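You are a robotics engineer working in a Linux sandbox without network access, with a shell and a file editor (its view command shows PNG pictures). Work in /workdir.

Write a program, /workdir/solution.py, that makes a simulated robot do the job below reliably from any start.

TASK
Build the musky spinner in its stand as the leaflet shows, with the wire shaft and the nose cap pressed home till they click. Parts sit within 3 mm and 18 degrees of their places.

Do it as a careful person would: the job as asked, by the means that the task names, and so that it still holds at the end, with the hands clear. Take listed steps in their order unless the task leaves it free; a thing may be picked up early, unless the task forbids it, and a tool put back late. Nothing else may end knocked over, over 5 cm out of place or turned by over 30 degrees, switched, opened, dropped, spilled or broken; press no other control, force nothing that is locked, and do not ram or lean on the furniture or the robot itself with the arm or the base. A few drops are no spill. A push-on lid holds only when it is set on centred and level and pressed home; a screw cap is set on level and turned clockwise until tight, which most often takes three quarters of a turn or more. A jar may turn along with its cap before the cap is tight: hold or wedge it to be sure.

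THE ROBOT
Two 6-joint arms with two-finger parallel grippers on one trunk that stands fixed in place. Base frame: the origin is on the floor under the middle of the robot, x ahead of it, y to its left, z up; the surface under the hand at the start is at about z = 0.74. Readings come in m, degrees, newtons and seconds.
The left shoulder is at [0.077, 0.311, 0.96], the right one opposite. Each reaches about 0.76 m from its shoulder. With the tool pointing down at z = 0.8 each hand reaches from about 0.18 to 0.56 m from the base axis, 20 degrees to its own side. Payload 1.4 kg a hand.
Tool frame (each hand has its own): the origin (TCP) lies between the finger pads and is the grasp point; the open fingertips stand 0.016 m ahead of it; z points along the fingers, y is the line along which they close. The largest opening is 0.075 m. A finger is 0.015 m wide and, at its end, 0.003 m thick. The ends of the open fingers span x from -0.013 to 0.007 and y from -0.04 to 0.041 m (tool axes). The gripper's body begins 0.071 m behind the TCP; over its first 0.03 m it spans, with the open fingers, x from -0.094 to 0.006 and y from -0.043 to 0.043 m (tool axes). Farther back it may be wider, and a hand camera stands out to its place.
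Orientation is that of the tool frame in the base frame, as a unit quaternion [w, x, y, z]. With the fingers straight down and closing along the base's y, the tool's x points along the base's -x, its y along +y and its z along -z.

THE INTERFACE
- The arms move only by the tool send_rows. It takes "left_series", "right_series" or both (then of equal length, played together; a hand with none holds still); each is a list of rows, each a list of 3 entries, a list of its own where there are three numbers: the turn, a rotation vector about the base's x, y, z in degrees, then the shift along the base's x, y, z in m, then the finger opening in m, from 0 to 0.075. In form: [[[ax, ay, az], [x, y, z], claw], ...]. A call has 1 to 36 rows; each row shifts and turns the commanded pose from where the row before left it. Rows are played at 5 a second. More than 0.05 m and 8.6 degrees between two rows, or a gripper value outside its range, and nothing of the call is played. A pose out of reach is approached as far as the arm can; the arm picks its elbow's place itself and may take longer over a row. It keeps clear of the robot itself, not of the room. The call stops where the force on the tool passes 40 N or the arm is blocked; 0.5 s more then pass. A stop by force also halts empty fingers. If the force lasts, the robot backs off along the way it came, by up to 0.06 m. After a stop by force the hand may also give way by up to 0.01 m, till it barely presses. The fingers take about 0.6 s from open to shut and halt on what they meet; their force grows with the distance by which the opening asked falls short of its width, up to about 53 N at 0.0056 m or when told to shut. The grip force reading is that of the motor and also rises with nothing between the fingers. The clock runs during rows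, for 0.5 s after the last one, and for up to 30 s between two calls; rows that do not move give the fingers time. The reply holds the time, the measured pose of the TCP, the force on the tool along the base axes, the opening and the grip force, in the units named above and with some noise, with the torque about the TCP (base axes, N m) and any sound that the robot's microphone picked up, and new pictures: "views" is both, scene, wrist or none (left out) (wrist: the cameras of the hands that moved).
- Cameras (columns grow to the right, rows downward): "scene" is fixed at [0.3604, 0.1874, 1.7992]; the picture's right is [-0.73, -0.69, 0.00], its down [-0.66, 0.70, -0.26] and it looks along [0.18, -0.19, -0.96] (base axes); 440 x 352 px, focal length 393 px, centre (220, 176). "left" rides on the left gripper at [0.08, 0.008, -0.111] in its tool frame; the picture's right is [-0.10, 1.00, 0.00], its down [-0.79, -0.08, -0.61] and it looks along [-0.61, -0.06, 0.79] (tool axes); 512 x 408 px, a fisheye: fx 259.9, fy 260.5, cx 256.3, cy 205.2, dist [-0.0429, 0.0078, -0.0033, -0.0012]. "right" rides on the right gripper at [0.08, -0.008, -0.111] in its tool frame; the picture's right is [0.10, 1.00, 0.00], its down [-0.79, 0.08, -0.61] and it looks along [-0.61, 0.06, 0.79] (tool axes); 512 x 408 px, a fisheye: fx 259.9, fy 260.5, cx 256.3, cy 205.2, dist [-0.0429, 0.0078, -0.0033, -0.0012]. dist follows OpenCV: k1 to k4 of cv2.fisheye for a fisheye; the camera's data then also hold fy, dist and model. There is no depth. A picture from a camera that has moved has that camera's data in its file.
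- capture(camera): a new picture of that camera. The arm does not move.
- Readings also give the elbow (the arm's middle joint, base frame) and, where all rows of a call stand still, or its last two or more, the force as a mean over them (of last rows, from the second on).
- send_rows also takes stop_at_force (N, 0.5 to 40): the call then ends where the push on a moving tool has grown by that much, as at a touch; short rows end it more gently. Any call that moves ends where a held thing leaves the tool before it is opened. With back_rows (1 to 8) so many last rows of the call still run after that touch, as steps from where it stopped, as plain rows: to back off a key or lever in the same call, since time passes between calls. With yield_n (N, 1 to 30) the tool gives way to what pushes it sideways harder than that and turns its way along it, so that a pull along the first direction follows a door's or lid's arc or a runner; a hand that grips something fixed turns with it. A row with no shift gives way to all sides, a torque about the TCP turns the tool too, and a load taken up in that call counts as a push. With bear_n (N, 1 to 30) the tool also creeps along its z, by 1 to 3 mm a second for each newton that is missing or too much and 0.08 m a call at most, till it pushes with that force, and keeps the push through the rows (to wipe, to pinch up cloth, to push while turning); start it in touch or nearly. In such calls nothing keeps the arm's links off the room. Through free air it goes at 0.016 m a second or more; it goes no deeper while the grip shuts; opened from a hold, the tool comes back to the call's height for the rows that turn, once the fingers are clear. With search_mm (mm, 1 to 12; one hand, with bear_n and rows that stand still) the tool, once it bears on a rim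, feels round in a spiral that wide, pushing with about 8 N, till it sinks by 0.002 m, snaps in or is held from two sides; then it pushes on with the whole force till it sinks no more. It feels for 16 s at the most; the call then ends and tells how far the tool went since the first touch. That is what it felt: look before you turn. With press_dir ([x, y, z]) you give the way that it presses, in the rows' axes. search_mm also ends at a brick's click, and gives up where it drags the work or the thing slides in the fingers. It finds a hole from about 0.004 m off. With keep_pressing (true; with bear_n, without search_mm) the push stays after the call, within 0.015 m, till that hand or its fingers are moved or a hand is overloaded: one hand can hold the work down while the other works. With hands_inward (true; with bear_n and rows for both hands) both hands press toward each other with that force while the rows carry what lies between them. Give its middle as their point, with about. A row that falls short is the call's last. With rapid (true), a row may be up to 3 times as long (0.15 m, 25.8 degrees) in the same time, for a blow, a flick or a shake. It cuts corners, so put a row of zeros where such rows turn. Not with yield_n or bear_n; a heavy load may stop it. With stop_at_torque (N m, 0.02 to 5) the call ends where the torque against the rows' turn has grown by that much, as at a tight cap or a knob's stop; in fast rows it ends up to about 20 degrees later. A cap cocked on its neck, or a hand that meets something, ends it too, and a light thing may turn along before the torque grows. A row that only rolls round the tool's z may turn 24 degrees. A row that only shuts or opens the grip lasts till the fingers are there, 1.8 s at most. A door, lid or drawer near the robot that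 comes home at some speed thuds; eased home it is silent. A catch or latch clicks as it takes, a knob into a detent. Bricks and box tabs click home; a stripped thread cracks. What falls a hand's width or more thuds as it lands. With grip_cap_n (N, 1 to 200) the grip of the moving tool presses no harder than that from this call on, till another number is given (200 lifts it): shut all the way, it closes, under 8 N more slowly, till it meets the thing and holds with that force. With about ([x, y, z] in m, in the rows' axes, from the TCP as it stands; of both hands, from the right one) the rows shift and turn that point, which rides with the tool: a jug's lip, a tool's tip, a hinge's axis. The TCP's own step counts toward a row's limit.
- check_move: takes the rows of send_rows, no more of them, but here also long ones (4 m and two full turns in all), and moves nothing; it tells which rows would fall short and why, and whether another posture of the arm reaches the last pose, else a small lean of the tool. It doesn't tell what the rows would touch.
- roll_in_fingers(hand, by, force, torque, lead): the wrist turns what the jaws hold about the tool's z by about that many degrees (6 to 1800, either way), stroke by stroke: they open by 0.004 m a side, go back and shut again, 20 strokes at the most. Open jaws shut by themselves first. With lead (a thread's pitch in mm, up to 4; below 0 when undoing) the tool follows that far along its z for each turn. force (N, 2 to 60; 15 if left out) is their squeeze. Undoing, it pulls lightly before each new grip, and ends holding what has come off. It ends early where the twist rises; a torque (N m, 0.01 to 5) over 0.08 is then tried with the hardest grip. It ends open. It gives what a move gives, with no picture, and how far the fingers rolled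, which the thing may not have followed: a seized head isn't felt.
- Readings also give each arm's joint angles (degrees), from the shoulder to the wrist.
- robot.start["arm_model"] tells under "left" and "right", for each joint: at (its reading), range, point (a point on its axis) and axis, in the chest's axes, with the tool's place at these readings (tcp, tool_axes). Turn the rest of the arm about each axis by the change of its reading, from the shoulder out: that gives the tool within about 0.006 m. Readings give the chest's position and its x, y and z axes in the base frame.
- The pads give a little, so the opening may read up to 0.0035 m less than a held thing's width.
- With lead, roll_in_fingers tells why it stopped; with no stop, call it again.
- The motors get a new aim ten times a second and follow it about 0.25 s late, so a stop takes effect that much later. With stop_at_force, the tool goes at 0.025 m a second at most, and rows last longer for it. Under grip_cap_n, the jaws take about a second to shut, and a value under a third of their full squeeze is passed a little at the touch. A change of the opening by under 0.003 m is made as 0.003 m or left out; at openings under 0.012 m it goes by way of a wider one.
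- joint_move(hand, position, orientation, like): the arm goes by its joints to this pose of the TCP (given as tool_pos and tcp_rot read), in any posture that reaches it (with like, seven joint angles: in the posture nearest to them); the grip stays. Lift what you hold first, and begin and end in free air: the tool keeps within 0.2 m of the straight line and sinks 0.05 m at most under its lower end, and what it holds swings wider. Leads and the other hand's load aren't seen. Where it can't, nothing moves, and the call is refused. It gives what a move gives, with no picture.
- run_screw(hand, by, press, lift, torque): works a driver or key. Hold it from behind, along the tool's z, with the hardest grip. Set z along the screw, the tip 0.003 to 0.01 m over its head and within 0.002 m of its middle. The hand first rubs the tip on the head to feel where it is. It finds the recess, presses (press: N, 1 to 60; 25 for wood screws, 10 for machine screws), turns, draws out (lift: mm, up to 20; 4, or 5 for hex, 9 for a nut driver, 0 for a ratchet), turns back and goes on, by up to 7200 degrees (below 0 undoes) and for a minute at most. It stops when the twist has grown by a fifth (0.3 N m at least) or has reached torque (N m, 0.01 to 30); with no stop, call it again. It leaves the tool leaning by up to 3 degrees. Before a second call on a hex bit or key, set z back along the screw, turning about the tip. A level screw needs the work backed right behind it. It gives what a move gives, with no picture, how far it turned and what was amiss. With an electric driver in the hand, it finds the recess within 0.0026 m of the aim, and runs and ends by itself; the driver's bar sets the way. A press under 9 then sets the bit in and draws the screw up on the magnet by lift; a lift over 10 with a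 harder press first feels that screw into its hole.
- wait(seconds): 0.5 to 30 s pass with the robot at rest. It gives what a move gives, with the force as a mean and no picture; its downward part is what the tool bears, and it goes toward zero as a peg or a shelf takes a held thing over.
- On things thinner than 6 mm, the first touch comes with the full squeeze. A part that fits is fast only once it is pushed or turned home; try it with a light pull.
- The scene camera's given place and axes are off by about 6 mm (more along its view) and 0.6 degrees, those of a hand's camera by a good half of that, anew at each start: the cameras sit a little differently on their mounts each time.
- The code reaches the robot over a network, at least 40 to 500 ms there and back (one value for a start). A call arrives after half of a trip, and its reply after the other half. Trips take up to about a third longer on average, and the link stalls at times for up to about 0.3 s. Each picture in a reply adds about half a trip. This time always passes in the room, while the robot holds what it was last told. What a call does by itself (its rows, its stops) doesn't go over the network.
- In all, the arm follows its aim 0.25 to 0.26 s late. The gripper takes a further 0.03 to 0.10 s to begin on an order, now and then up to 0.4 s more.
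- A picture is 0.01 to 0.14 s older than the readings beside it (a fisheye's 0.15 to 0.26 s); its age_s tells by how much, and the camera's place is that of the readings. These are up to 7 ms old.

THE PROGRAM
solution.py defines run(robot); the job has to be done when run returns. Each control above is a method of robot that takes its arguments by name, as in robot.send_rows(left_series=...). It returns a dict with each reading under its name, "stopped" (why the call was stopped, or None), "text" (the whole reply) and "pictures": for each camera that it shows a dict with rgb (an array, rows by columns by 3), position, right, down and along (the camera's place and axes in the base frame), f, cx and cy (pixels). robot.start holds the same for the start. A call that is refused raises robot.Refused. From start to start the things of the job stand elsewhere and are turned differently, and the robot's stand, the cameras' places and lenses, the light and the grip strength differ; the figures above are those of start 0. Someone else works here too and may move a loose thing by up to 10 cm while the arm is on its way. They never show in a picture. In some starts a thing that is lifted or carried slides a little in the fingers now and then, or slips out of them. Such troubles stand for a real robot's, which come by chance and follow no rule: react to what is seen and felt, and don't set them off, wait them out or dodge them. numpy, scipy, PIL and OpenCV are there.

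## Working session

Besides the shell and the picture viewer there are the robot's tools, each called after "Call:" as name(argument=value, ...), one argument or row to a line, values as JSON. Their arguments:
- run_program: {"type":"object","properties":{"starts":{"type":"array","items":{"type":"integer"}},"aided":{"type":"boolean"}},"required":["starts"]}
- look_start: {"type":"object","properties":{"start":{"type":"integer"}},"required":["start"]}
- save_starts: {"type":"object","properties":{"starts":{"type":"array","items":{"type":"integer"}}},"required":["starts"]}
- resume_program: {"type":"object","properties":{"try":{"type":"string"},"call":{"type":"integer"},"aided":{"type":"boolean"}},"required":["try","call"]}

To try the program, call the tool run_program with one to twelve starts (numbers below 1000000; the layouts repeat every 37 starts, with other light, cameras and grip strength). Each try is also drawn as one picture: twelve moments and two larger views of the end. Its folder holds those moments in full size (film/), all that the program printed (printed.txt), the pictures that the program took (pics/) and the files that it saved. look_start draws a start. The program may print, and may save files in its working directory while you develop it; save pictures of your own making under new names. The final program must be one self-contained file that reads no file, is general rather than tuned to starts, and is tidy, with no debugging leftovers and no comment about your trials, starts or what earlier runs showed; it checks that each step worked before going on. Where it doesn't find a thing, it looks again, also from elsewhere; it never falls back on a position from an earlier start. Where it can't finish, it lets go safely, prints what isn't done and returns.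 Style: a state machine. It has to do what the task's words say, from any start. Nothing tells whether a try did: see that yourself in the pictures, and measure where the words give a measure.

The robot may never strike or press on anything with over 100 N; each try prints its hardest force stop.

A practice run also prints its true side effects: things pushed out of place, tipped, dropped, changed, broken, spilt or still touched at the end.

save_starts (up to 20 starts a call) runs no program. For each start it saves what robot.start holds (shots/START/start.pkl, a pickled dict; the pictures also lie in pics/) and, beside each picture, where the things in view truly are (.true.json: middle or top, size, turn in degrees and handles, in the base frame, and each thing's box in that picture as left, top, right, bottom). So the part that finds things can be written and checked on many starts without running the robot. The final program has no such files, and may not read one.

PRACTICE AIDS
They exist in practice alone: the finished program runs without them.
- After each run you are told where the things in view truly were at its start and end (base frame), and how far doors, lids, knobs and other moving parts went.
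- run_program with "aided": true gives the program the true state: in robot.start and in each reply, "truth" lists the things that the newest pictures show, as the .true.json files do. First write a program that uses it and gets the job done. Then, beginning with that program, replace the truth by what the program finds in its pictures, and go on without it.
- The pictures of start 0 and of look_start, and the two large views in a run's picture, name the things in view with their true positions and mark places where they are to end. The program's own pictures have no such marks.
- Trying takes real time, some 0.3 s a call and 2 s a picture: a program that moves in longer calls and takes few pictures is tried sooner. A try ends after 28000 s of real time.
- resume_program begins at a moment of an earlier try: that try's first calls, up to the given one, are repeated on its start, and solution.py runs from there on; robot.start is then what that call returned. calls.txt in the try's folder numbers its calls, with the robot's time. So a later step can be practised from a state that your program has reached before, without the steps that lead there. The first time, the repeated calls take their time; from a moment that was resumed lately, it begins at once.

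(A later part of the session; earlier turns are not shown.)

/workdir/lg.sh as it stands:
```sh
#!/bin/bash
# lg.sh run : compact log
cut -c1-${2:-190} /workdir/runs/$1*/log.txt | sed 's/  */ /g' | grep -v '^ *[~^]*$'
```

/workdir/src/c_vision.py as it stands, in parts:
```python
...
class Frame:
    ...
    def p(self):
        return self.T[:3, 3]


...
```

Call:
run_program(
  starts=[56,105,26,29,30,32,37,38,40,41,42,49],
)

```text
start 56: the program ran to its end; ended at 1286 s after 562 calls; force stops 0; side effects: none; picture: runs/034_start56/film.png
truly, at the start (base frame, m): wire stand middle [0.506, 0.075, 0.78], turned -88.0 degrees; silicone skirt middle [0.375, 0.25, 0.773], turned 150.0 degrees; bullet weight middle [0.401, 0.201, 0.774], turned -88.0 degrees; glass bead middle [0.402, -0.059, 0.769], turned -88.0 degrees; brass body middle [0.418, 0.272, 0.776], turned -88.0 degrees; glass bead middle [0.405, -0.129, 0.769], turned -88.0 degrees; large twin spoon middle [0.577, -0.109, 0.775], turned 3.0 degrees; glass bead middle [0.472, -0.056, 0.769], turned -88.0 degrees; glass bead middle [0.475, -0.126, 0.769], turned -88.0 degrees; small twin spoon middle [0.446, 0.022, 0.76], turned 12.0 degrees; wire shaft middle [0.581, 0.204, 0.865], turned -88.0 degrees; nose cap middle [0.48, 0.214, 0.776], turned -88.0 degrees; spinner kit board middle [0.496, 0.075, 0.77], turned -88.0 degrees; folded teal t-shirt middle [0.482, -0.352, 0.792], turned -90.0 degrees; folded teal t-shirt middle [0.486, -0.357, 0.771], turned -89.0 degrees; folded teal t-shirt middle [0.489, -0.353, 0.75], turned -91.0 degrees
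truly, at the end (base frame, m): wire stand middle [0.386, 0.023, 0.78], turned -85.0 degrees; silicone skirt middle [0.386, 0.022, 0.847], turned 141.0 degrees; bullet weight middle [0.386, 0.023, 0.882], turned -98.0 degrees; glass bead middle [0.386, 0.023, 0.899], turned -58.0 degrees; brass body middle [0.386, 0.022, 0.918], turned -101.0 degrees; glass bead middle [0.386, 0.023, 0.936], turned -32.0 degrees; large twin spoon middle [0.386, 0.022, 0.932], turned -88.0 degrees; glass bead middle [0.386, 0.022, 0.964], turned -75.0 degrees; glass bead middle [0.386, 0.023, 0.976], turned -60.0 degrees; small twin spoon middle [0.385, 0.023, 0.977], turned -87.0 degrees; wire shaft middle [0.386, 0.023, 0.903], turned -105.0 degrees; nose cap middle [0.386, 0.023, 1.015], turned -88.0 degrees; folded teal t-shirt middle [0.482, -0.352, 0.792], turned -90.0 degrees; folded teal t-shirt middle [0.486, -0.357, 0.771], turned -89.0 degrees; teal t-shirt middle [0.476, 0.514, 0.779], its own corners (two of the hem, then the upper outer ends) [[0.471, 0.433, 0.746], [0.453, 0.509, 0.745], [0.574, 0.53, 0.745], [0.403, 0.453, 0.747]], the middle of its top edge [0.529, 0.605, 0.746], 17% lying open; folded teal t-shirt middle [0.489, -0.353, 0.75], turned -91.0 degrees
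choose: the large twin spoon is not where it was
The spinner is built.

start 105: the program ran to its end; ended at 1458 s after 622 calls; force stops 0; side effects: none; picture: runs/034_start105/film.png
truly, at the start (base frame, m): wire stand middle [0.313, 0.112, 0.78], turned -139.0 degrees; silicone skirt middle [0.235, 0.258, 0.773], turned 115.0 degrees; bullet weight middle [0.302, 0.257, 0.774], turned -89.0 degrees; glass bead middle [0.298, -0.003, 0.769], turned -89.0 degrees; brass body middle [0.32, 0.327, 0.776], turned -89.0 degrees; glass bead middle [0.299, -0.073, 0.769], turned -89.0 degrees; large twin spoon middle [0.534, -0.058, 0.775], turned 108.0 degrees; glass bead middle [0.368, -0.002, 0.769], turned -89.0 degrees; glass bead middle [0.369, -0.072, 0.769], turned -89.0 degrees; small twin spoon middle [0.496, 0.3, 0.76], turned -98.0 degrees; wire shaft middle [0.482, 0.256, 0.865], turned -89.0 degrees; nose cap middle [0.381, 0.269, 0.776], turned -89.0 degrees; spinner kit board middle [0.395, 0.129, 0.77], turned -89.0 degrees; folded teal t-shirt middle [0.382, -0.302, 0.792], turned -90.0 degrees; folded teal t-shirt middle [0.386, -0.307, 0.771], turned -89.0 degrees; folded teal t-shirt middle [0.389, -0.303, 0.75], turned -91.0 degrees
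truly, at the end (base frame, m): wire stand middle [0.387, 0.07, 0.78], turned -138.0 degrees; silicone skirt middle [0.387, 0.07, 0.847], turned 65.0 degrees; bullet weight middle [0.386, 0.07, 0.882], turned -106.0 degrees; glass bead middle [0.386, 0.07, 0.899], turned -39.0 degrees; brass body middle [0.387, 0.07, 0.918], turned 167.0 degrees; glass bead middle [0.387, 0.07, 0.937], turned -60.0 degrees; large twin spoon middle [0.387, 0.07, 0.932], turned -90.0 degrees; glass bead middle [0.386, 0.07, 0.964], turned -87.0 degrees; glass bead middle [0.387, 0.07, 0.976], turned -70.0 degrees; small twin spoon middle [0.387, 0.071, 0.977], turned 90.0 degrees; wire shaft middle [0.387, 0.07, 0.903], turned -121.0 degrees; nose cap middle [0.387, 0.07, 1.015], turned -89.0 degrees; folded teal t-shirt middle [0.382, -0.302, 0.792], turned -90.0 degrees; folded teal t-shirt middle [0.386, -0.307, 0.771], turned -89.0 degrees; folded teal t-shirt middle [0.389, -0.303, 0.75], turned -91.0 degrees; teal t-shirt middle [0.376, 0.564, 0.779], its own corners (two of the hem, then the upper outer ends) [[0.371, 0.483, 0.746], [0.353, 0.559, 0.745], [0.474, 0.58, 0.745], [0.303, 0.503, 0.747]], the middle of its top edge [0.429, 0.655, 0.746], 17% lying open
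fetch: stopped in row 7 (right hand): the held thing left the tool; the commanded pose is now the measured one
fetch: stopped in row 5 (left hand): the held thing left the tool; the commanded pose is now the measured one
recover: stopped in row 1 (left hand): the held thing left the tool; the commanded pose is now the measured one
fetch: the small twin spoon is not where it was
The spinner is built.

start 26: the program ran to its end; ended at 1257 s after 551 calls; force stops 0; side effects: none; picture: runs/034_start26/film.png
truly, at the start (base frame, m): wire stand middle [0.504, 0.058, 0.78], turned -113.0 degrees; silicone skirt middle [0.525, 0.334, 0.773], turned -160.0 degrees; bullet weight middle [0.433, 0.221, 0.774], turned -90.0 degrees; glass bead middle [0.423, -0.039, 0.769], turned -90.0 degrees; brass body middle [0.453, 0.291, 0.776], turned -90.0 degrees; glass bead middle [0.423, -0.109, 0.769], turned -90.0 degrees; large twin spoon middle [0.546, -0.099, 0.775], turned 112.0 degrees; glass bead middle [0.493, -0.039, 0.769], turned -90.0 degrees; glass bead middle [0.493, -0.109, 0.769], turned -90.0 degrees; small twin spoon middle [0.597, 0.098, 0.76], turned 139.0 degrees; wire shaft middle [0.613, 0.217, 0.865], turned -90.0 degrees; nose cap middle [0.513, 0.231, 0.776], turned -90.0 degrees; spinner kit board middle [0.523, 0.091, 0.77], turned -90.0 degrees; folded teal t-shirt middle [0.532, -0.352, 0.792], turned -90.0 degrees; folded teal t-shirt middle [0.537, -0.357, 0.771], turned -89.0 degrees; folded teal t-shirt middle [0.539, -0.353, 0.75], turned -91.0 degrees
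truly, at the end (base frame, m): wire stand middle [0.41, 0.042, 0.78], turned -115.0 degrees; silicone skirt middle [0.409, 0.042, 0.847], turned 153.0 degrees; bullet weight middle [0.409, 0.042, 0.882], turned -92.0 degrees; glass bead middle [0.409, 0.042, 0.899], turned -55.0 degrees; brass body middle [0.41, 0.042, 0.918], turned -108.0 degrees; glass bead middle [0.409, 0.042, 0.937], turned -29.0 degrees; large twin spoon middle [0.41, 0.042, 0.932], turned -89.0 degrees; glass bead middle [0.41, 0.042, 0.964], turned -70.0 degrees; glass bead middle [0.41, 0.043, 0.976], turned -74.0 degrees; small twin spoon middle [0.41, 0.042, 0.977], turned -88.0 degrees; wire shaft middle [0.41, 0.042, 0.903], turned 176.0 degrees; nose cap middle [0.41, 0.042, 1.015], turned -93.0 degrees; folded teal t-shirt middle [0.532, -0.352, 0.792], turned -90.0 degrees; folded teal t-shirt middle [0.537, -0.357, 0.771], turned -89.0 degrees; folded teal t-shirt middle [0.539, -0.353, 0.75], turned -91.0 degrees; teal t-shirt middle [0.526, 0.514, 0.779], its own corners (two of the hem, then the upper outer ends) [[0.521, 0.434, 0.746], [0.503, 0.509, 0.745], [0.624, 0.531, 0.745], [0.453, 0.453, 0.747]], the middle of its top edge [0.579, 0.606, 0.746], 17% lying open
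The spinner is built.

start 29: the program ran to its end; ended at 1322 s after 586 calls; force stops 0; side effects: none; picture: runs/034_start29/film.png
truly, at the start (base frame, m): wire stand middle [0.415, 0.147, 0.78], turned -152.0 degrees; silicone skirt middle [0.649, 0.36, 0.773], turned 23.0 degrees; bullet weight middle [0.391, 0.264, 0.774], turned -91.0 degrees; glass bead middle [0.376, 0.004, 0.769], turned -91.0 degrees; brass body middle [0.412, 0.334, 0.776], turned -91.0 degrees; glass bead middle [0.374, -0.066, 0.769], turned -91.0 degrees; large twin spoon middle [0.483, -0.131, 0.775], turned -165.0 degrees; glass bead middle [0.446, 0.003, 0.769], turned -91.0 degrees; glass bead middle [0.444, -0.067, 0.769], turned -91.0 degrees; small twin spoon middle [0.528, 0.127, 0.76], turned -101.0 degrees; wire shaft middle [0.571, 0.256, 0.865], turned -91.0 degrees; nose cap middle [0.471, 0.273, 0.776], turned -91.0 degrees; spinner kit board middle [0.478, 0.132, 0.77], turned -91.0 degrees; folded teal t-shirt middle [0.482, -0.302, 0.792], turned -90.0 degrees; folded teal t-shirt middle [0.487, -0.307, 0.771], turned -89.0 degrees; folded teal t-shirt middle [0.489, -0.303, 0.75], turned -91.0 degrees
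truly, at the end (base frame, m): wire stand middle [0.402, 0.078, 0.78], turned -154.0 degrees; silicone skirt middle [0.402, 0.078, 0.847], turned -11.0 degrees; bullet weight middle [0.403, 0.078, 0.882], turned -92.0 degrees; glass bead middle [0.403, 0.078, 0.899], turned -65.0 degrees; brass body middle [0.403, 0.078, 0.918], turned -171.0 degrees; glass bead middle [0.402, 0.078, 0.937], turned -59.0 degrees; large twin spoon middle [0.403, 0.078, 0.932], turned 90.0 degrees; glass bead middle [0.402, 0.078, 0.964], turned -93.0 degrees; glass bead middle [0.402, 0.078, 0.976], turned -55.0 degrees; small twin spoon middle [0.403, 0.078, 0.977], turned 91.0 degrees; wire shaft middle [0.402, 0.078, 0.903], turned -112.0 degrees; nose cap middle [0.402, 0.078, 1.015], turned -70.0 degrees; folded teal t-shirt middle [0.482, -0.302, 0.792], turned -90.0 degrees; folded teal t-shirt middle [0.487, -0.307, 0.771], turned -89.0 degrees; folded teal t-shirt middle [0.489, -0.303, 0.75], turned -91.0 degrees; teal t-shirt middle [0.476, 0.564, 0.779], its own corners (two of the hem, then the upper outer ends) [[0.471, 0.483, 0.746], [0.453, 0.559, 0.745], [0.574, 0.581, 0.745], [0.403, 0.503, 0.747]], the middle of its top edge [0.529, 0.656, 0.746], 17% lying open
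choose: the large twin spoon is not where it was
fetch: something is in the way of the left hand
The spinner is built.

start 30: the program ran to its end; ended at 1255 s after 518 calls; force stops 0; side effects: none; picture: runs/034_start30/film.png
truly, at the start (base frame, m): wire stand middle [0.347, 0.127, 0.78], turned -83.0 degrees; silicone skirt middle [0.514, 0.316, 0.773], turned -22.0 degrees; bullet weight middle [0.359, 0.253, 0.774], turned -90.0 degrees; glass bead middle [0.347, -0.007, 0.769], turned -90.0 degrees; brass body middle [0.379, 0.323, 0.776], turned -90.0 degrees; glass bead middle [0.347, -0.077, 0.769], turned -90.0 degrees; large twin spoon middle [0.495, -0.097, 0.775], turned 143.0 degrees; glass bead middle [0.417, -0.007, 0.769], turned -90.0 degrees; glass bead middle [0.417, -0.077, 0.769], turned -90.0 degrees; small twin spoon middle [0.5, 0.196, 0.76], turned -169.0 degrees; wire shaft middle [0.539, 0.247, 0.865], turned -90.0 degrees; nose cap middle [0.439, 0.263, 0.776], turned -90.0 degrees; spinner kit board middle [0.448, 0.123, 0.77], turned -90.0 degrees; folded teal t-shirt middle [0.432, -0.302, 0.792], turned -90.0 degrees; folded teal t-shirt middle [0.436, -0.307, 0.771], turned -89.0 degrees; folded teal t-shirt middle [0.439, -0.303, 0.75], turned -91.0 degrees
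truly, at the end (base frame, m): wire stand middle [0.392, 0.067, 0.78], turned -80.0 degrees; silicone skirt middle [0.392, 0.067, 0.847], turned -42.0 degrees; bullet weight middle [0.392, 0.067, 0.882], turned -109.0 degrees; glass bead middle [0.392, 0.067, 0.899], turned -80.0 degrees; brass body middle [0.392, 0.067, 0.918], turned 178.0 degrees; glass bead middle [0.392, 0.067, 0.937], turned -40.0 degrees; large twin spoon middle [0.392, 0.067, 0.932], turned 89.0 degrees; glass bead middle [0.392, 0.067, 0.964], turned -91.0 degrees; glass bead middle [0.392, 0.067, 0.976], turned -39.0 degrees; small twin spoon middle [0.392, 0.067, 0.977], turned 88.0 degrees; wire shaft middle [0.392, 0.067, 0.903], turned -123.0 degrees; nose cap middle [0.392, 0.067, 1.015], turned -81.0 degrees; folded teal t-shirt middle [0.432, -0.302, 0.792], turned -90.0 degrees; folded teal t-shirt middle [0.436, -0.307, 0.771], turned -89.0 degrees; folded teal t-shirt middle [0.439, -0.303, 0.75], turned -91.0 degrees; teal t-shirt middle [0.426, 0.564, 0.779], its own corners (two of the hem, then the upper outer ends) [[0.421, 0.483, 0.746], [0.403, 0.559, 0.745], [0.524, 0.58, 0.745], [0.353, 0.503, 0.747]], the middle of its top edge [0.479, 0.655, 0.746], 17% lying open
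The spinner is built.

start 32: the program ran to its end; ended at 1378 s after 570 calls; force stops 0; side effects: none; picture: runs/034_start32/film.png
truly, at the start (base frame, m): wire stand middle [0.315, 0.152, 0.78], turned -85.0 degrees; silicone skirt middle [0.408, 0.329, 0.773], turned 138.0 degrees; bullet weight middle [0.305, 0.248, 0.774], turned -88.0 degrees; glass bead middle [0.302, -0.012, 0.769], turned -88.0 degrees; brass body middle [0.323, 0.319, 0.776], turned -88.0 degrees; glass bead middle [0.304, -0.082, 0.769], turned -88.0 degrees; large twin spoon middle [0.485, -0.129, 0.775], turned 21.0 degrees; glass bead middle [0.372, -0.01, 0.769], turned -88.0 degrees; glass bead middle [0.374, -0.08, 0.769], turned -88.0 degrees; small twin spoon middle [0.527, 0.012, 0.76], turned -82.0 degrees; wire shaft middle [0.485, 0.248, 0.865], turned -88.0 degrees; nose cap middle [0.385, 0.26, 0.776], turned -88.0 degrees; spinner kit board middle [0.399, 0.121, 0.77], turned -88.0 degrees; folded teal t-shirt middle [0.382, -0.302, 0.792], turned -90.0 degrees; folded teal t-shirt middle [0.386, -0.307, 0.771], turned -89.0 degrees; folded teal t-shirt middle [0.389, -0.303, 0.75], turned -91.0 degrees
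truly, at the end (base frame, m): wire stand middle [0.396, 0.065, 0.78], turned -82.0 degrees; silicone skirt middle [0.396, 0.065, 0.847], turned 128.0 degrees; bullet weight middle [0.396, 0.065, 0.882], turned -108.0 degrees; glass bead middle [0.396, 0.065, 0.899], turned -27.0 degrees; brass body middle [0.396, 0.065, 0.918], turned 165.0 degrees; glass bead middle [0.396, 0.065, 0.937], turned -50.0 degrees; large twin spoon middle [0.396, 0.065, 0.932], turned -87.0 degrees; glass bead middle [0.396, 0.066, 0.964], turned -78.0 degrees; glass bead middle [0.397, 0.066, 0.976], turned -79.0 degrees; small twin spoon middle [0.397, 0.065, 0.977], turned 93.0 degrees; wire shaft middle [0.396, 0.065, 0.903], turned -120.0 degrees; nose cap middle [0.396, 0.065, 1.015], turned -165.0 degrees; folded teal t-shirt middle [0.382, -0.302, 0.792], turned -90.0 degrees; folded teal t-shirt middle [0.386, -0.307, 0.771], turned -89.0 degrees; folded teal t-shirt middle [0.389, -0.303, 0.75], turned -91.0 degrees; teal t-shirt middle [0.376, 0.564, 0.779], its own corners (two of the hem, then the upper outer ends) [[0.371, 0.483, 0.746], [0.353, 0.559, 0.745], [0.474, 0.58, 0.745], [0.303, 0.503, 0.747]], the middle of its top edge [0.429, 0.655, 0.746], 17% lying open
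choose: the small twin spoon is not where it was
The spinner is built.

start 37: the program ran to its end; ended at 1312 s after 598 calls; force stops 0; side effects: none; picture: runs/034_start37/film.png
truly, at the start (base frame, m): wire stand middle [0.464, 0.028, 0.78], turned 106.0 degrees; silicone skirt middle [0.463, 0.35, 0.773], turned 39.0 degrees; bullet weight middle [0.451, 0.201, 0.774], turned -87.0 degrees; glass bead middle [0.455, -0.059, 0.769], turned -87.0 degrees; brass body middle [0.467, 0.272, 0.776], turned -87.0 degrees; glass bead middle [0.459, -0.129, 0.769], turned -87.0 degrees; large twin spoon middle [0.712, -0.172, 0.77], turned 167.0 degrees; glass bead middle [0.525, -0.055, 0.769], turned -87.0 degrees; glass bead middle [0.529, -0.125, 0.769], turned -87.0 degrees; small twin spoon middle [0.492, 0.128, 0.76], turned -110.0 degrees; wire shaft middle [0.631, 0.206, 0.865], turned -87.0 degrees; nose cap middle [0.53, 0.215, 0.776], turned -87.0 degrees; folded teal t-shirt middle [0.532, -0.352, 0.792], turned -90.0 degrees; folded teal t-shirt middle [0.536, -0.357, 0.771], turned -89.0 degrees; folded teal t-shirt middle [0.539, -0.353, 0.75], turned -91.0 degrees; teal t-shirt middle [0.526, 0.514, 0.779], its own corners (two of the hem, then the upper outer ends) [[0.521, 0.433, 0.746], [0.503, 0.509, 0.745], [0.624, 0.53, 0.745], [0.453, 0.453, 0.747]], the middle of its top edge [0.579, 0.605, 0.746], 17% lying open
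truly, at the end (base frame, m): wire stand middle [0.464, 0.028, 0.78], turned 106.0 degrees; silicone skirt middle [0.464, 0.028, 0.847], turned -69.0 degrees; bullet weight middle [0.464, 0.028, 0.882], turned -87.0 degrees; glass bead middle [0.464, 0.029, 0.899], turned -85.0 degrees; brass body middle [0.464, 0.028, 0.918], turned -149.0 degrees; glass bead middle [0.464, 0.028, 0.937], turned -33.0 degrees; large twin spoon middle [0.464, 0.028, 0.932], turned -87.0 degrees; glass bead middle [0.464, 0.028, 0.964], turned -70.0 degrees; glass bead middle [0.464, 0.028, 0.976], turned -80.0 degrees; small twin spoon middle [0.464, 0.029, 0.977], turned -86.0 degrees; wire shaft middle [0.464, 0.028, 0.903], turned -89.0 degrees; nose cap middle [0.464, 0.028, 1.015], turned -88.0 degrees; folded teal t-shirt middle [0.532, -0.352, 0.792], turned -90.0 degrees; folded teal t-shirt middle [0.536, -0.357, 0.771], turned -89.0 degrees; teal t-shirt middle [0.526, 0.514, 0.779], its own corners (two of the hem, then the upper outer ends) [[0.521, 0.433, 0.746], [0.503, 0.509, 0.745], [0.624, 0.53, 0.745], [0.453, 0.453, 0.747]], the middle of its top edge [0.579, 0.605, 0.746], 17% lying open; folded teal t-shirt middle [0.539, -0.353, 0.75], turned -91.0 degrees
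check: the large twin spoon is not on the stand
The spinner is built.

start 38: the program ran to its end; ended at 1250 s after 596 calls; force stops 0; side effects: none; picture: runs/034_start38/film.png
truly, at the start (base frame, m): wire stand middle [0.476, -0.031, 0.78], turned 92.0 degrees; silicone skirt middle [0.446, 0.266, 0.773], turned -154.0 degrees; bullet weight middle [0.396, 0.154, 0.774], turned -91.0 degrees; glass bead middle [0.38, -0.106, 0.769], turned -91.0 degrees; brass body middle [0.418, 0.223, 0.776], turned -91.0 degrees; glass bead middle [0.378, -0.176, 0.769], turned -91.0 degrees; large twin spoon middle [0.587, -0.205, 0.775], turned -117.0 degrees; glass bead middle [0.45, -0.108, 0.769], turned -91.0 degrees; glass bead middle [0.448, -0.178, 0.769], turned -91.0 degrees; small twin spoon middle [0.419, 0.152, 0.76], turned -171.0 degrees; wire shaft middle [0.576, 0.144, 0.865], turned -91.0 degrees; nose cap middle [0.476, 0.162, 0.776], turned -91.0 degrees; spinner kit board middle [0.483, 0.022, 0.77], turned -91.0 degrees; folded teal t-shirt middle [0.482, -0.402, 0.792], turned -90.0 degrees; folded teal t-shirt middle [0.486, -0.407, 0.771], turned -89.0 degrees; folded teal t-shirt middle [0.489, -0.403, 0.75], turned -91.0 degrees
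truly, at the end (base frame, m): wire stand middle [0.391, 0.007, 0.78], turned 87.0 degrees; silicone skirt middle [0.391, 0.007, 0.847], turned 136.0 degrees; bullet weight middle [0.391, 0.008, 0.882], turned -96.0 degrees; glass bead middle [0.391, 0.008, 0.899], turned -80.0 degrees; brass body middle [0.391, 0.007, 0.918], turned -157.0 degrees; glass bead middle [0.391, 0.007, 0.937], turned -14.0 degrees; large twin spoon middle [0.391, 0.007, 0.932], turned 90.0 degrees; glass bead middle [0.391, 0.007, 0.964], turned -62.0 degrees; glass bead middle [0.391, 0.007, 0.976], turned -48.0 degrees; small twin spoon middle [0.391, 0.007, 0.977], turned 91.0 degrees; nose cap middle [0.391, 0.007, 1.015], turned -131.0 degrees; folded teal t-shirt middle [0.482, -0.402, 0.792], turned -90.0 degrees; folded teal t-shirt middle [0.486, -0.407, 0.771], turned -89.0 degrees; teal t-shirt middle [0.476, 0.464, 0.779], its own corners (two of the hem, then the upper outer ends) [[0.471, 0.383, 0.746], [0.453, 0.459, 0.745], [0.574, 0.48, 0.745], [0.403, 0.403, 0.747]], the middle of its top edge [0.529, 0.555, 0.746], 17% lying open; folded teal t-shirt middle [0.489, -0.403, 0.75], turned -91.0 degrees; shallow basket middle [0.486, 0.455, 0.78], turned 0.0 degrees
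The spinner is built.

start 40: the program ran to its end; ended at 1140 s after 561 calls; force stops 0; side effects: none; picture: runs/034_start40/film.png
truly, at the start (base frame, m): wire stand middle [0.438, 0.122, 0.78], turned 89.0 degrees; silicone skirt middle [0.663, 0.339, 0.773], turned 176.0 degrees; bullet weight middle [0.404, 0.274, 0.774], turned -92.0 degrees; glass bead middle [0.384, 0.015, 0.769], turned -92.0 degrees; brass body middle [0.427, 0.343, 0.776], turned -92.0 degrees; glass bead middle [0.381, -0.055, 0.769], turned -92.0 degrees; large twin spoon middle [0.508, -0.058, 0.775], turned 115.0 degrees; glass bead middle [0.454, 0.012, 0.769], turned -92.0 degrees; glass bead middle [0.451, -0.058, 0.769], turned -92.0 degrees; small twin spoon middle [0.557, 0.079, 0.76], turned -36.0 degrees; wire shaft middle [0.584, 0.262, 0.865], turned -92.0 degrees; nose cap middle [0.485, 0.281, 0.776], turned -92.0 degrees; spinner kit board middle [0.489, 0.14, 0.77], turned -92.0 degrees; folded teal t-shirt middle [0.482, -0.302, 0.792], turned -90.0 degrees; folded teal t-shirt middle [0.486, -0.307, 0.771], turned -89.0 degrees; folded teal t-shirt middle [0.489, -0.303, 0.75], turned -91.0 degrees
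truly, at the end (base frame, m): wire stand middle [0.38, 0.1, 0.78], turned 89.0 degrees; silicone skirt middle [0.38, 0.099, 0.847], turned 146.0 degrees; bullet weight middle [0.38, 0.1, 0.882], turned -84.0 degrees; glass bead middle [0.38, 0.1, 0.899], turned -82.0 degrees; large twin spoon middle [0.38, 0.1, 0.932], turned 89.0 degrees; small twin spoon middle [0.38, 0.1, 0.977], turned -90.0 degrees; wire shaft middle [0.38, 0.1, 0.903], turned -124.0 degrees; nose cap middle [0.38, 0.1, 1.015], turned -83.0 degrees; folded teal t-shirt middle [0.482, -0.302, 0.792], turned -90.0 degrees; folded teal t-shirt middle [0.486, -0.307, 0.771], turned -89.0 degrees; folded teal t-shirt middle [0.489, -0.303, 0.75], turned -91.0 degrees; teal t-shirt middle [0.476, 0.564, 0.779], its own corners (two of the hem, then the upper outer ends) [[0.471, 0.483, 0.746], [0.453, 0.559, 0.745], [0.574, 0.58, 0.745], [0.403, 0.503, 0.747]], the middle of its top edge [0.529, 0.655, 0.746], 17% lying open; shallow basket middle [0.486, 0.555, 0.78], turned 0.0 degrees; spinner kit board middle [0.489, 0.14, 0.77], turned -92.0 degrees
The spinner is built.

start 41: the program ran to its end; ended at 1446 s after 640 calls; force stops 0; side effects: none; picture: runs/034_start41/film.png
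truly, at the start (base frame, m): wire stand middle [0.493, 0.098, 0.78], turned 162.0 degrees; silicone skirt middle [0.487, 0.343, 0.773], turned -162.0 degrees; bullet weight middle [0.44, 0.22, 0.774], turned -89.0 degrees; glass bead middle [0.437, -0.04, 0.769], turned -89.0 degrees; brass body middle [0.459, 0.29, 0.776], turned -89.0 degrees; glass bead middle [0.439, -0.11, 0.769], turned -89.0 degrees; large twin spoon middle [0.522, -0.177, 0.775], turned 172.0 degrees; glass bead middle [0.507, -0.039, 0.769], turned -89.0 degrees; glass bead middle [0.509, -0.109, 0.769], turned -89.0 degrees; small twin spoon middle [0.614, 0.287, 0.761], turned -17.0 degrees; wire shaft middle [0.621, 0.219, 0.865], turned -89.0 degrees; nose cap middle [0.52, 0.232, 0.776], turned -89.0 degrees; teal t-shirt middle [0.526, 0.514, 0.779], its own corners (two of the hem, then the upper outer ends) [[0.521, 0.433, 0.746], [0.503, 0.509, 0.745], [0.624, 0.53, 0.745], [0.453, 0.453, 0.747]], the middle of its top edge [0.579, 0.605, 0.746], 17% lying open; shallow basket middle [0.536, 0.505, 0.78], turned 0.0 degrees; spinner kit board middle [0.534, 0.092, 0.77], turned -89.0 degrees; folded teal t-shirt middle [0.532, -0.352, 0.792], turned -90.0 degrees
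truly, at the end (base frame, m): wire stand middle [0.419, 0.041, 0.78], turned 161.0 degrees; silicone skirt middle [0.419, 0.04, 0.847], turned 151.0 degrees; bullet weight middle [0.42, 0.041, 0.882], turned -151.0 degrees; glass bead middle [0.419, 0.041, 0.899], turned -60.0 degrees; brass body middle [0.42, 0.041, 0.918], turned -170.0 degrees; glass bead middle [0.419, 0.041, 0.936], turned -47.0 degrees; large twin spoon middle [0.42, 0.041, 0.932], turned 91.0 degrees; glass bead middle [0.419, 0.041, 0.964], turned -74.0 degrees; glass bead middle [0.42, 0.041, 0.976], turned -62.0 degrees; small twin spoon middle [0.42, 0.041, 0.977], turned -87.0 degrees; wire shaft middle [0.419, 0.041, 0.903], turned 171.0 degrees; nose cap middle [0.419, 0.041, 1.015], turned -93.0 degrees; folded teal t-shirt middle [0.532, -0.352, 0.792], turned -90.0 degrees; folded teal t-shirt middle [0.536, -0.357, 0.771], turned -89.0 degrees; teal t-shirt middle [0.526, 0.514, 0.779], its own corners (two of the hem, then the upper outer ends) [[0.521, 0.433, 0.746], [0.503, 0.509, 0.745], [0.624, 0.53, 0.745], [0.453, 0.453, 0.747]], the middle of its top edge [0.579, 0.605, 0.746], 17% lying open; folded teal t-shirt middle [0.539, -0.353, 0.75], turned -91.0 degrees
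choose: the large twin spoon is not where it was
set_down: stopped in row 8 (right hand): the held thing left the tool; the commanded pose is now the measured one
The spinner is built.

start 42: the program ran to its end; ended at 1303 s after 618 calls; force stops 0; side effects: none; picture: runs/034_start42/film.png
truly, at the start (base frame, m): wire stand middle [0.531, 0.079, 0.78], turned 13.0 degrees; silicone skirt middle [0.551, 0.258, 0.773], turned -78.0 degrees; bullet weight middle [0.461, 0.203, 0.774], turned -89.0 degrees; glass bead middle [0.456, -0.057, 0.769], turned -89.0 degrees; brass body middle [0.48, 0.273, 0.776], turned -89.0 degrees; glass bead middle [0.457, -0.127, 0.769], turned -89.0 degrees; large twin spoon middle [0.592, -0.113, 0.775], turned -28.0 degrees; glass bead middle [0.526, -0.056, 0.769], turned -89.0 degrees; glass bead middle [0.527, -0.126, 0.769], turned -89.0 degrees; small twin spoon middle [0.655, 0.139, 0.76], turned 23.0 degrees; wire shaft middle [0.641, 0.201, 0.865], turned -89.0 degrees; nose cap middle [0.541, 0.215, 0.776], turned -89.0 degrees; teal t-shirt middle [0.526, 0.514, 0.779], its own corners (two of the hem, then the upper outer ends) [[0.521, 0.434, 0.746], [0.503, 0.509, 0.745], [0.624, 0.531, 0.745], [0.453, 0.453, 0.747]], the middle of its top edge [0.579, 0.606, 0.746], 17% lying open; shallow basket middle [0.536, 0.505, 0.78], turned 0.0 degrees; folded teal t-shirt middle [0.532, -0.352, 0.792], turned -90.0 degrees; folded teal t-shirt middle [0.537, -0.357, 0.771], turned -89.0 degrees
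truly, at the end (base frame, m): wire stand middle [0.441, 0.024, 0.78], turned 4.0 degrees; silicone skirt middle [0.441, 0.024, 0.847], turned -127.0 degrees; bullet weight middle [0.442, 0.024, 0.882], turned -149.0 degrees; glass bead middle [0.442, 0.024, 0.899], turned -61.0 degrees; brass body middle [0.442, 0.024, 0.918], turned -106.0 degrees; glass bead middle [0.441, 0.025, 0.937], turned -38.0 degrees; large twin spoon middle [0.441, 0.024, 0.932], turned 90.0 degrees; glass bead middle [0.441, 0.024, 0.964], turned -77.0 degrees; glass bead middle [0.441, 0.024, 0.976], turned -62.0 degrees; small twin spoon middle [0.441, 0.024, 0.977], turned 88.0 degrees; wire shaft middle [0.441, 0.024, 0.903], turned -99.0 degrees; nose cap middle [0.441, 0.024, 1.015], turned -93.0 degrees; folded teal t-shirt middle [0.532, -0.352, 0.792], turned -90.0 degrees; folded teal t-shirt middle [0.537, -0.357, 0.771], turned -89.0 degrees; folded teal t-shirt middle [0.539, -0.353, 0.75], turned -91.0 degrees; shallow basket middle [0.536, 0.505, 0.78], turned 0.0 degrees
choose: the skirt is not where it was
offer: stopped in row 6 (left hand): the held thing left the tool; the commanded pose is now the measured one
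The spinner is built.

start 49: the program ran to its end; ended at 1275 s after 579 calls; force stops 0; side effects: none; picture: runs/034_start49/film.png
truly, at the start (base frame, m): wire stand middle [0.535, 0.089, 0.78], turned -180.0 degrees; silicone skirt middle [0.542, 0.391, 0.773], turned -70.0 degrees; bullet weight middle [0.394, 0.256, 0.774], turned -88.0 degrees; glass bead middle [0.395, -0.005, 0.769], turned -88.0 degrees; brass body middle [0.411, 0.326, 0.776], turned -88.0 degrees; glass bead middle [0.398, -0.075, 0.769], turned -88.0 degrees; large twin spoon middle [0.612, -0.141, 0.759], turned -72.0 degrees; glass bead middle [0.468, -0.072, 0.769], turned -88.0 degrees; small twin spoon middle [0.511, -0.004, 0.76], turned 15.0 degrees; wire shaft middle [0.574, 0.258, 0.865], turned -88.0 degrees; nose cap middle [0.474, 0.269, 0.776], turned -88.0 degrees; folded teal t-shirt middle [0.482, -0.302, 0.792], turned -90.0 degrees; folded teal t-shirt middle [0.487, -0.307, 0.771], turned -89.0 degrees; folded teal t-shirt middle [0.489, -0.303, 0.75], turned -91.0 degrees; spinner kit board middle [0.49, 0.129, 0.77], turned -88.0 degrees
truly, at the end (base frame, m): wire stand middle [0.391, 0.078, 0.78], turned -176.0 degrees; silicone skirt middle [0.391, 0.078, 0.847], turned -119.0 degrees; bullet weight middle [0.391, 0.078, 0.882], turned -88.0 degrees; glass bead middle [0.391, 0.078, 0.899], turned -67.0 degrees; brass body middle [0.391, 0.078, 0.918], turned -98.0 degrees; glass bead middle [0.391, 0.078, 0.937], turned -37.0 degrees; large twin spoon middle [0.391, 0.078, 0.932], turned 92.0 degrees; glass bead middle [0.391, 0.078, 0.964], turned -75.0 degrees; glass bead middle [0.392, 0.078, 0.976], turned -52.0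 degrees; small twin spoon middle [0.391, 0.078, 0.977], turned -88.0 degrees; wire shaft middle [0.391, 0.078, 0.903], turned -120.0 degrees; nose cap middle [0.391, 0.078, 1.015], turned -88.0 degrees; folded teal t-shirt middle [0.482, -0.302, 0.792], turned -90.0 degrees; folded teal t-shirt middle [0.487, -0.307, 0.771], turned -89.0 degrees; folded teal t-shirt middle [0.489, -0.303, 0.75], turned -91.0 degrees; teal t-shirt middle [0.476, 0.564, 0.779], its own corners (two of the hem, then the upper outer ends) [[0.471, 0.483, 0.746], [0.453, 0.559, 0.745], [0.574, 0.581, 0.745], [0.403, 0.503, 0.747]], the middle of its top edge [0.529, 0.656, 0.746], 17% lying open
The spinner is built.
```

View /workdir/runs/034_start40/film.png

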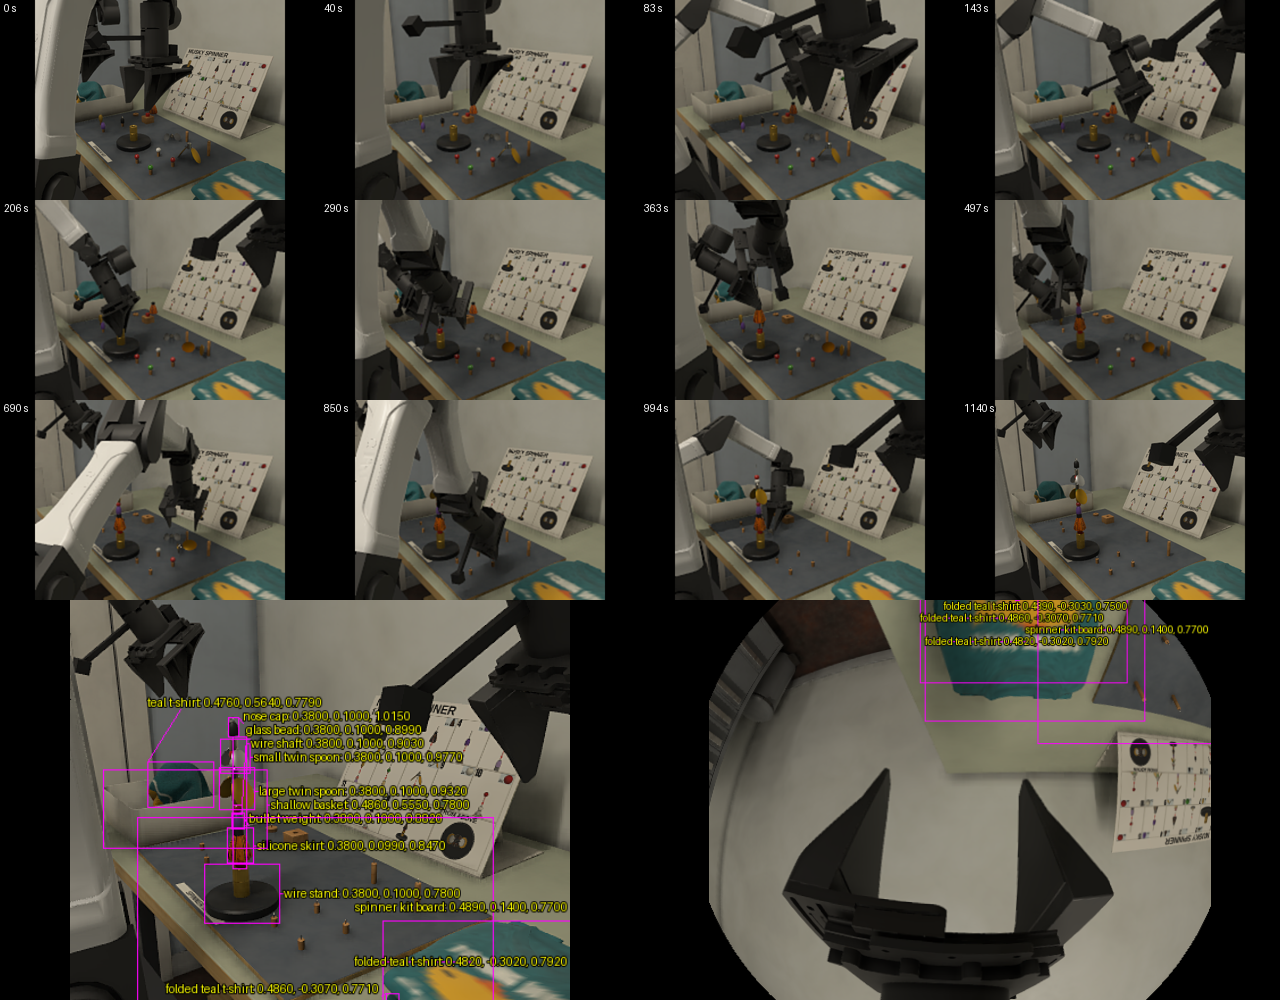

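```bash
cd /workdir; cp solution.py dev/solution_034.py; cp -r src dev/src_034; for r in 105 37 41 42 29; do echo == $r; ./lg.sh 034_start$r 150 | grep -v TEXT | grep -B4 -A7 TROUBLE | cut -c1-140 | grep -v 'register\|obs foot' | head -48; done
```

```text
== 105
 [53] measure stand 0.86(182)/0.62(181) [-82.29 -14.93 0.17] tilt 1 [ 0.1 -0.14 0.17 0.36 0.4 0. ]
[53] t=195 cpu=56 fetch stand right SHIFT lean 30 cost 0.6 q [59. 35. 95. 25. 98. 15.]
 [67] TROUBLE stopped in row 7 (right hand): the held thing left the tool; the commanded pose is now the measured one
[67] t=222 cpu=56 recover stand 
[70] t=226 cpu=56 find stand 
 [76] search stand 0.83 2 [-86.32 -22.48 46.21] tilt 1
[76] t=242 cpu=58 arrange stand 
 [82] measure stand 0.84(184)/0.66(182) [-86.73 -22.24 0.26] tilt 0 [0.14 0.08 0.26 0.26 0.24 0. ]
[82] t=260 cpu=62 fetch stand right SHIFT lean 30 cost 0.6 q [ 51. 38. 88. 37. 67. -47.]
--
 [513] TROUBLE stopped in row 5 (left hand): the held thing left the tool; the commanded pose is now the measured one
[513] t=1156 cpu=166 recover small twin spoon 
 [515] TROUBLE stopped in row 1 (left hand): the held thing left the tool; the commanded pose is now the measured one
[515] t=1158 cpu=166 recover small twin spoon 
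[519] t=1164 cpu=166 find small twin spoon 
 [524] search small twin spoon 0.75 2 [222.65 -79.98 15.74] tilt 108
[524] t=1184 cpu=178 arrange small twin spoon 
[524] t=1184 cpu=178 choose small twin spoon 
 [529] search small twin spoon 0.51 2 [223.05 -85.74 15.54] tilt 115
 [529] measure small twin spoon 0.52(92)/0.50(58) [217.16 -94.72 10.42] tilt 115 [-2.28 1.2 0.93 -0.24 -2.58 -2.14]
[529] t=1211 cpu=209 fetch small twin spoon right SHIFT lean 63 cost 7.4 q [ 37. 66. 62. 9. 90. -70.]
 [531] TROUBLE the small twin spoon is not where it was
[531] t=1247 cpu=211 recover small twin spoon 
[531] t=1247 cpu=211 find small twin spoon 
 [537] search small twin spoon 0.53 2 [87.81 72. 34.54] tilt 95
 [541] search small twin spoon 0.64 4 [70. 30.75 11.21] tilt 102
[541] t=1288 cpu=239 arrange small twin spoon 
[541] t=1288 cpu=239 choose small twin spoon 
 [545] measure small twin spoon 0.63(115)/0.81(113) [79.75 38.05 9.43] tilt 105 [ 0.4 0.51 -0.14 0.96 1.5 0.36]
== 37
[330] t=695 cpu=100 lower large twin spoon 
[333] t=704 cpu=100 release large twin spoon 
[335] t=709 cpu=100 check large twin spoon 
 [342] check 0.16(108)/0.21(116) [ 0.18 0.11 -0.09 0.01 -0.02 0. ] yaw -86
 [342] TROUBLE the large twin spoon is not on the stand
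[342] t=722 cpu=102 recover large twin spoon 
[342] t=722 cpu=102 find large twin spoon 
 [347] search large twin spoon 0.84 2 [ 2.27 21.93 22.56] tilt 118
[347] t=734 cpu=107 arrange large twin spoon 
[347] t=734 cpu=107 choose large twin spoon 
 [351] measure large twin spoon 0.87(136)/0.74(141) [ 9.21 7.18 13.13] tilt 119 [ 2.3 -0.52 -1.48 0.63 0.97 1.79]
[351] t=747 cpu=123 fetch large twin spoon left SHIFT lean 138 cost 3.6 q [19. 41. 85. 24. 90. 46.]
== 41
 [345] check 0.88(16)/1.00(21) [-0.19 -0.11 0.32 0.01 -0.1 0. ] yaw 40
[345] t=744 cpu=97 choose green bead 
 [349] search large twin spoon 0.31 2 [ -20.31 -277.99 36.43] tilt 60
 [349] measure large twin spoon 0.22(122)/0.37(155) [ -18.16 -292.45 44.99] tilt 60 [ 1.56 0.41 -0.57 0.15 -1.91 1.54]
 [349] TROUBLE the large twin spoon is not where it was
[349] t=760 cpu=101 recover large twin spoon 
[349] t=760 cpu=101 find large twin spoon 
 [354] search large twin spoon 0.77 2 [ -10.1 -226.53 15.09] tilt 108
[354] t=778 cpu=104 arrange large twin spoon 
[354] t=778 cpu=104 choose large twin spoon 
 [359] measure large twin spoon 0.82(136)/0.82(134) [ -7.65 -210. 9.67] tilt 109 [ 0.22 0.77 -1.26 0.79 0.98 -1.63]
[359] t=798 cpu=115 fetch large twin spoon right SHIFT lean 125 cost 2.9 q [ 20. 35. 102. 16. 84. -25.]
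 [370] held 0.48(101) [-0.12 -0.14 -0.08 1.3 1.6 -1.79] opening 2.2
[370] t=829 cpu=116 set_down large twin spoon 
 [373] TROUBLE stopped in row 8 (right hand): the held thing left the tool; the commanded pose is now the measured one
[373] t=834 cpu=117 recover large twin spoon 
[376] t=838 cpu=117 find large twin spoon 
 [380] search large twin spoon 0.88 2 [ 3.17 -244.03 15.77] tilt 110
[380] t=849 cpu=119 arrange large twin spoon 
[380] t=849 cpu=119 choose large twin spoon 
 [384] measure large twin spoon 0.76(147)/0.81(142) [ -2.25 -228.86 10.22] tilt 108 [ 0.02 0.2 -0.71 1.17 1.56 1.15]
[384] t=861 cpu=128 fetch large twin spoon right SHIFT lean 125 cost 3.1 q [ 13. 42. 90. 31. 69. -62.]
== 42
 [116] check 1.00(65)/0.74(47) [-0.07 -0. 0.3 -0.09 -0.08 -0. ] yaw -10
[116] t=264 cpu=49 choose wire shaft 
 [120] search skirt 0.12 2 [ -0.4 166.61 16.03] tilt 98
 [120] measure skirt 0.16(82)/0.08(70) [ 6.58 181.47 18.43] tilt 98 [-0.53 -0.61 0.59 -1.47 0.87 -1.12]
 [120] TROUBLE the skirt is not where it was
[120] t=279 cpu=51 recover skirt 
[120] t=279 cpu=51 find skirt 
 [124] search skirt 0.79 2 [ 28.42 251.4 16.32] tilt 1
[124] t=292 cpu=53 arrange skirt 
[124] t=292 cpu=53 choose skirt 
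 [128] measure skirt 0.77(73)/0.80(97) [ 28.27 250.57 -0.66] tilt 1 [-0.05 -0.99 -0.37 0.12 -0.27 -0. ]
[128] t=307 cpu=55 fetch skirt left lean 57 cost 0.5 q [ 1. 32. 125. -33. 102. 10.]
--
 [528] held 0.87(132) [-0.71 -0.02 -0.47 0.25 1.63 -0.73] opening 10.6
[528] t=1120 cpu=187 offer small twin spoon 
 [533] TROUBLE stopped in row 6 (left hand): the held thing left the tool; the commanded pose is now the measured one
[533] t=1131 cpu=188 recover small twin spoon 
[536] t=1134 cpu=188 find small twin spoon 
 [540] search small twin spoon 0.70 2 [-109.97 64.95 14.46] tilt 97
[540] t=1144 cpu=192 arrange small twin spoon 
[540] t=1144 cpu=192 choose small twin spoon 
 [544] measure small twin spoon 0.67(117)/0.75(109) [-117.31 56.27 9.65] tilt 104 [ 1.21 -0.92 0.08 -0.31 -0.43 0.07]
[544] t=1163 cpu=196 fetch small twin spoon left lean 74 cost 2.4 q [ 47. 41. 105. 34. 121. -87.]
== 29
 [325] check 1.00(22)/0.88(17) [-0.24 0.18 0.38 0.01 -0.04 0. ] yaw 30
[325] t=725 cpu=122 choose green bead 
 [330] search large twin spoon 0.31 2 [ 1.59 -230.34 25.29] tilt 51
 [330] measure large twin spoon 0.34(104)/0.28(135) [ 14.27 -233.77 36. ] tilt 51 [ 1.53 0.77 -1.18 -1.99 1.3 1.23]
 [330] TROUBLE the large twin spoon is not where it was
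[330] t=740 cpu=125 recover large twin spoon 
[330] t=740 cpu=125 find large twin spoon 
 [335] search large twin spoon 0.86 2 [ -1.42 -220.7 15. ] tilt 108
[335] t=759 cpu=128 arrange large twin spoon 
[335] t=759 cpu=128 choose large twin spoon 
 [341] measure large twin spoon 0.82(139)/0.50(140) [ -6.3 -205.55 10.77] tilt 110 [-0.12 -0.04 -0.16 -0.76 0.9 -1.44]
[341] t=778 cpu=135 fetch large twin spoon left SHIFT lean 95 cost 2.7 q [ 49. 60. 52. 49. 87. -61.]
--
 [468] measure small twin spoon 0.77(114)/0.78(110) [45.45 -3.19 9.14] tilt 105 [-0.67 -0.3 -0.43 -0.64 -0.56 0.36]
[468] t=1056 cpu=166 fetch small twin spoon left SHIFT lean 80 cost 2.1 q [18. 38. 99. 12. 95. 36.]
 [475] TROUBLE something is in the way of the left hand
[475] t=1082 cpu=169 recover small twin spoon 
[475] t=1082 cpu=169 find small twin spoon 
[475] t=1082 cpu=169 arrange small twin spoon 
[475] t=1082 cpu=169 choose small twin spoon 
 [480] measure small twin spoon 0.65(113)/0.73(106) [45.9 -3.15 8.64] tilt 104 [ 0.48 0.01 -0.93 -0.58 0.16 -0. ]
[480] t=1099 cpu=177 fetch small twin spoon left SHIFT lean 82 cost 1.8 q [22. 40. 93. 22. 95. 8.]
```

```bash
cd /workdir && ./lg.sh 034_start37 175 | grep -v TEXT | awk '/fetch large/{c++} c==2' | sed -n '1,22p'; ./lg.sh 034_start37 175 | grep  TEXT | grep -E '\[(32[0-9]|33[0-9])\]'; ls runs/034_start37/fits | awk -F_ '$1>315 && $1<345' | tr '\n' ' '
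```

```text
[302] t=626 cpu=87 fetch large twin spoon left lean 82 cost 1.7 q [ 49. 38. 99. 45. 101. -77.]
 [306] register 48 [-0.53 0.08 0.04] part 0.30(153) [ 0.16 0.11 -0.05]
 [306] register 48 [-0.79 0.46 -0.05] part 0.28(153) [-0.06 0.03 -0.01]
 [313] held 0.51(173) [-2.04 -0.05 -1.39 -0.03 1.25 0.49] opening 9.7
[313] t=660 cpu=90 offer large twin spoon 
[318] t=676 cpu=91 align large twin spoon 
 [320] obs foot [ -2.17 1.72 315.23] tilt 0.3 part 0.49(173)/0.16(70) [ 0.08 0.02 -0.29] col 0.97(30)/0.93(166) [0.65 0.37 0.16] w 209 95deg
 [322] obs foot [ 2.25 -1.4 275.26] tilt 0.7 part 0.49(174)/0.24(73) [ 0.21 -0.06 -0.35] col 0.99(73)/0.87(155) [-1.41 0.38 -0.09] 
 [324] obs foot [ 0.53 0.65 267.94] tilt 1.9 part 0.53(176)/0.25(75) [-0.1 -0.07 -0.57] col 1.00(86)/0.89(150) [-0.38 0.05 0.03] 
 [326] obs foot [ 0.81 0.33 267.66] tilt 0.1 part 0.60(176)/0.26(75) [-0.13 0.01 -0.08] col 0.99(83)/0.87(150) [-0.37 0.34 -0.06] 
[326] t=689 cpu=99 thread large twin spoon 
 [330] obs foot [ 1.6 -0.74 256.96] tilt 0.9 part 0.58(176)/0.26(78) [-0.25 -0. -0.03] col 0.87(92)/0.85(143) [-0.53 -0.14 -0.12] w 192 103deg
 [330] is_on offset [ 1.76 256.96] tug 2.9
[330] t=695 cpu=100 lower large twin spoon 
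[333] t=704 cpu=100 release large twin spoon 
[335] t=709 cpu=100 check large twin spoon 
 [342] check 0.16(108)/0.21(116) [ 0.18 0.11 -0.09 0.01 -0.02 0. ] yaw -86
 [342] TROUBLE the large twin spoon is not on the stand
[342] t=722 cpu=102 recover large twin spoon 
[342] t=722 cpu=102 find large twin spoon 
 [347] search large twin spoon 0.84 2 [ 2.27 21.93 22.56] tilt 118
[347] t=734 cpu=107 arrange large twin spoon 
 [334] TEXT heard: thud
 [338] TEXT every row is in reach
320_observe.png 322_observe.png 324_observe.png 326_observe.png 330_observe.png 342_check.png 
```

```bash
cd /workdir/dev && python - <<'E'
import cv2,numpy as np
d='/workdir/runs/034_start37/fits/'
ims=[cv2.imread(d+n) for n in ('306_pick.png','313_held.png','326_observe.png')]
h=max(i.shape[0] for i in ims)
cv2.imwrite('/tmp/p.png',np.hstack([np.pad(i,((0,h-i.shape[0]),(0,0),(0,0))) for i in ims]))
E
cd ..; ./lg.sh 034_start37 175 | grep -v TEXT | grep -B12 -m2 'fetch large' | tail -13 | cut -c1-150
```

```text
 [281] obs foot [ -0.07 -2.15 280.62] tilt 0.1 part 1.00(19) [ 0.03 -0.01 0.14] col 0.97(87)/0.90(183) [-0.32 0.39 -0.43] w 220 110deg
 [283] obs foot [ 1.17 0.01 277.23] tilt 0.2 part 1.00(18) [ 0.02 -0.02 0.02] col 0.93(89)/0.91(183) [ 0.07 -0.07 -0.26] 
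 [285] obs foot [ 0.12 0.03 269.87] tilt 0.3 part 1.00(18) [ 0.01 -0.01 0. ] col 0.90(105)/0.90(182) [-0.07 0.06 0.18] 
[285] t=592 cpu=82 thread green bead 
 [290] is_on offset [ 0.24 256.73] tug 2.9
[290] t=601 cpu=82 lower green bead 
[293] t=609 cpu=82 release green bead 
[295] t=613 cpu=82 check green bead 
 [297] check 1.00(16)/1.00(19) [ 0.18 0.11 -0.09 0.01 -0.02 0. ] yaw 50
[297] t=613 cpu=82 choose green bead 
 [302] search large twin spoon 0.46 2 [-158.38 38.5 16.79] tilt 95
 [302] measure large twin spoon 0.57(140)/0.36(174) [-168.74 25.19 15.18] tilt 95 [ 0.34 -0.06 -0.8 -0.75 -1.17 1.07]
[302] t=626 cpu=87 fetch large twin spoon left lean 82 cost 1.7 q [ 49. 38. 99. 45. 101. -77.]
```

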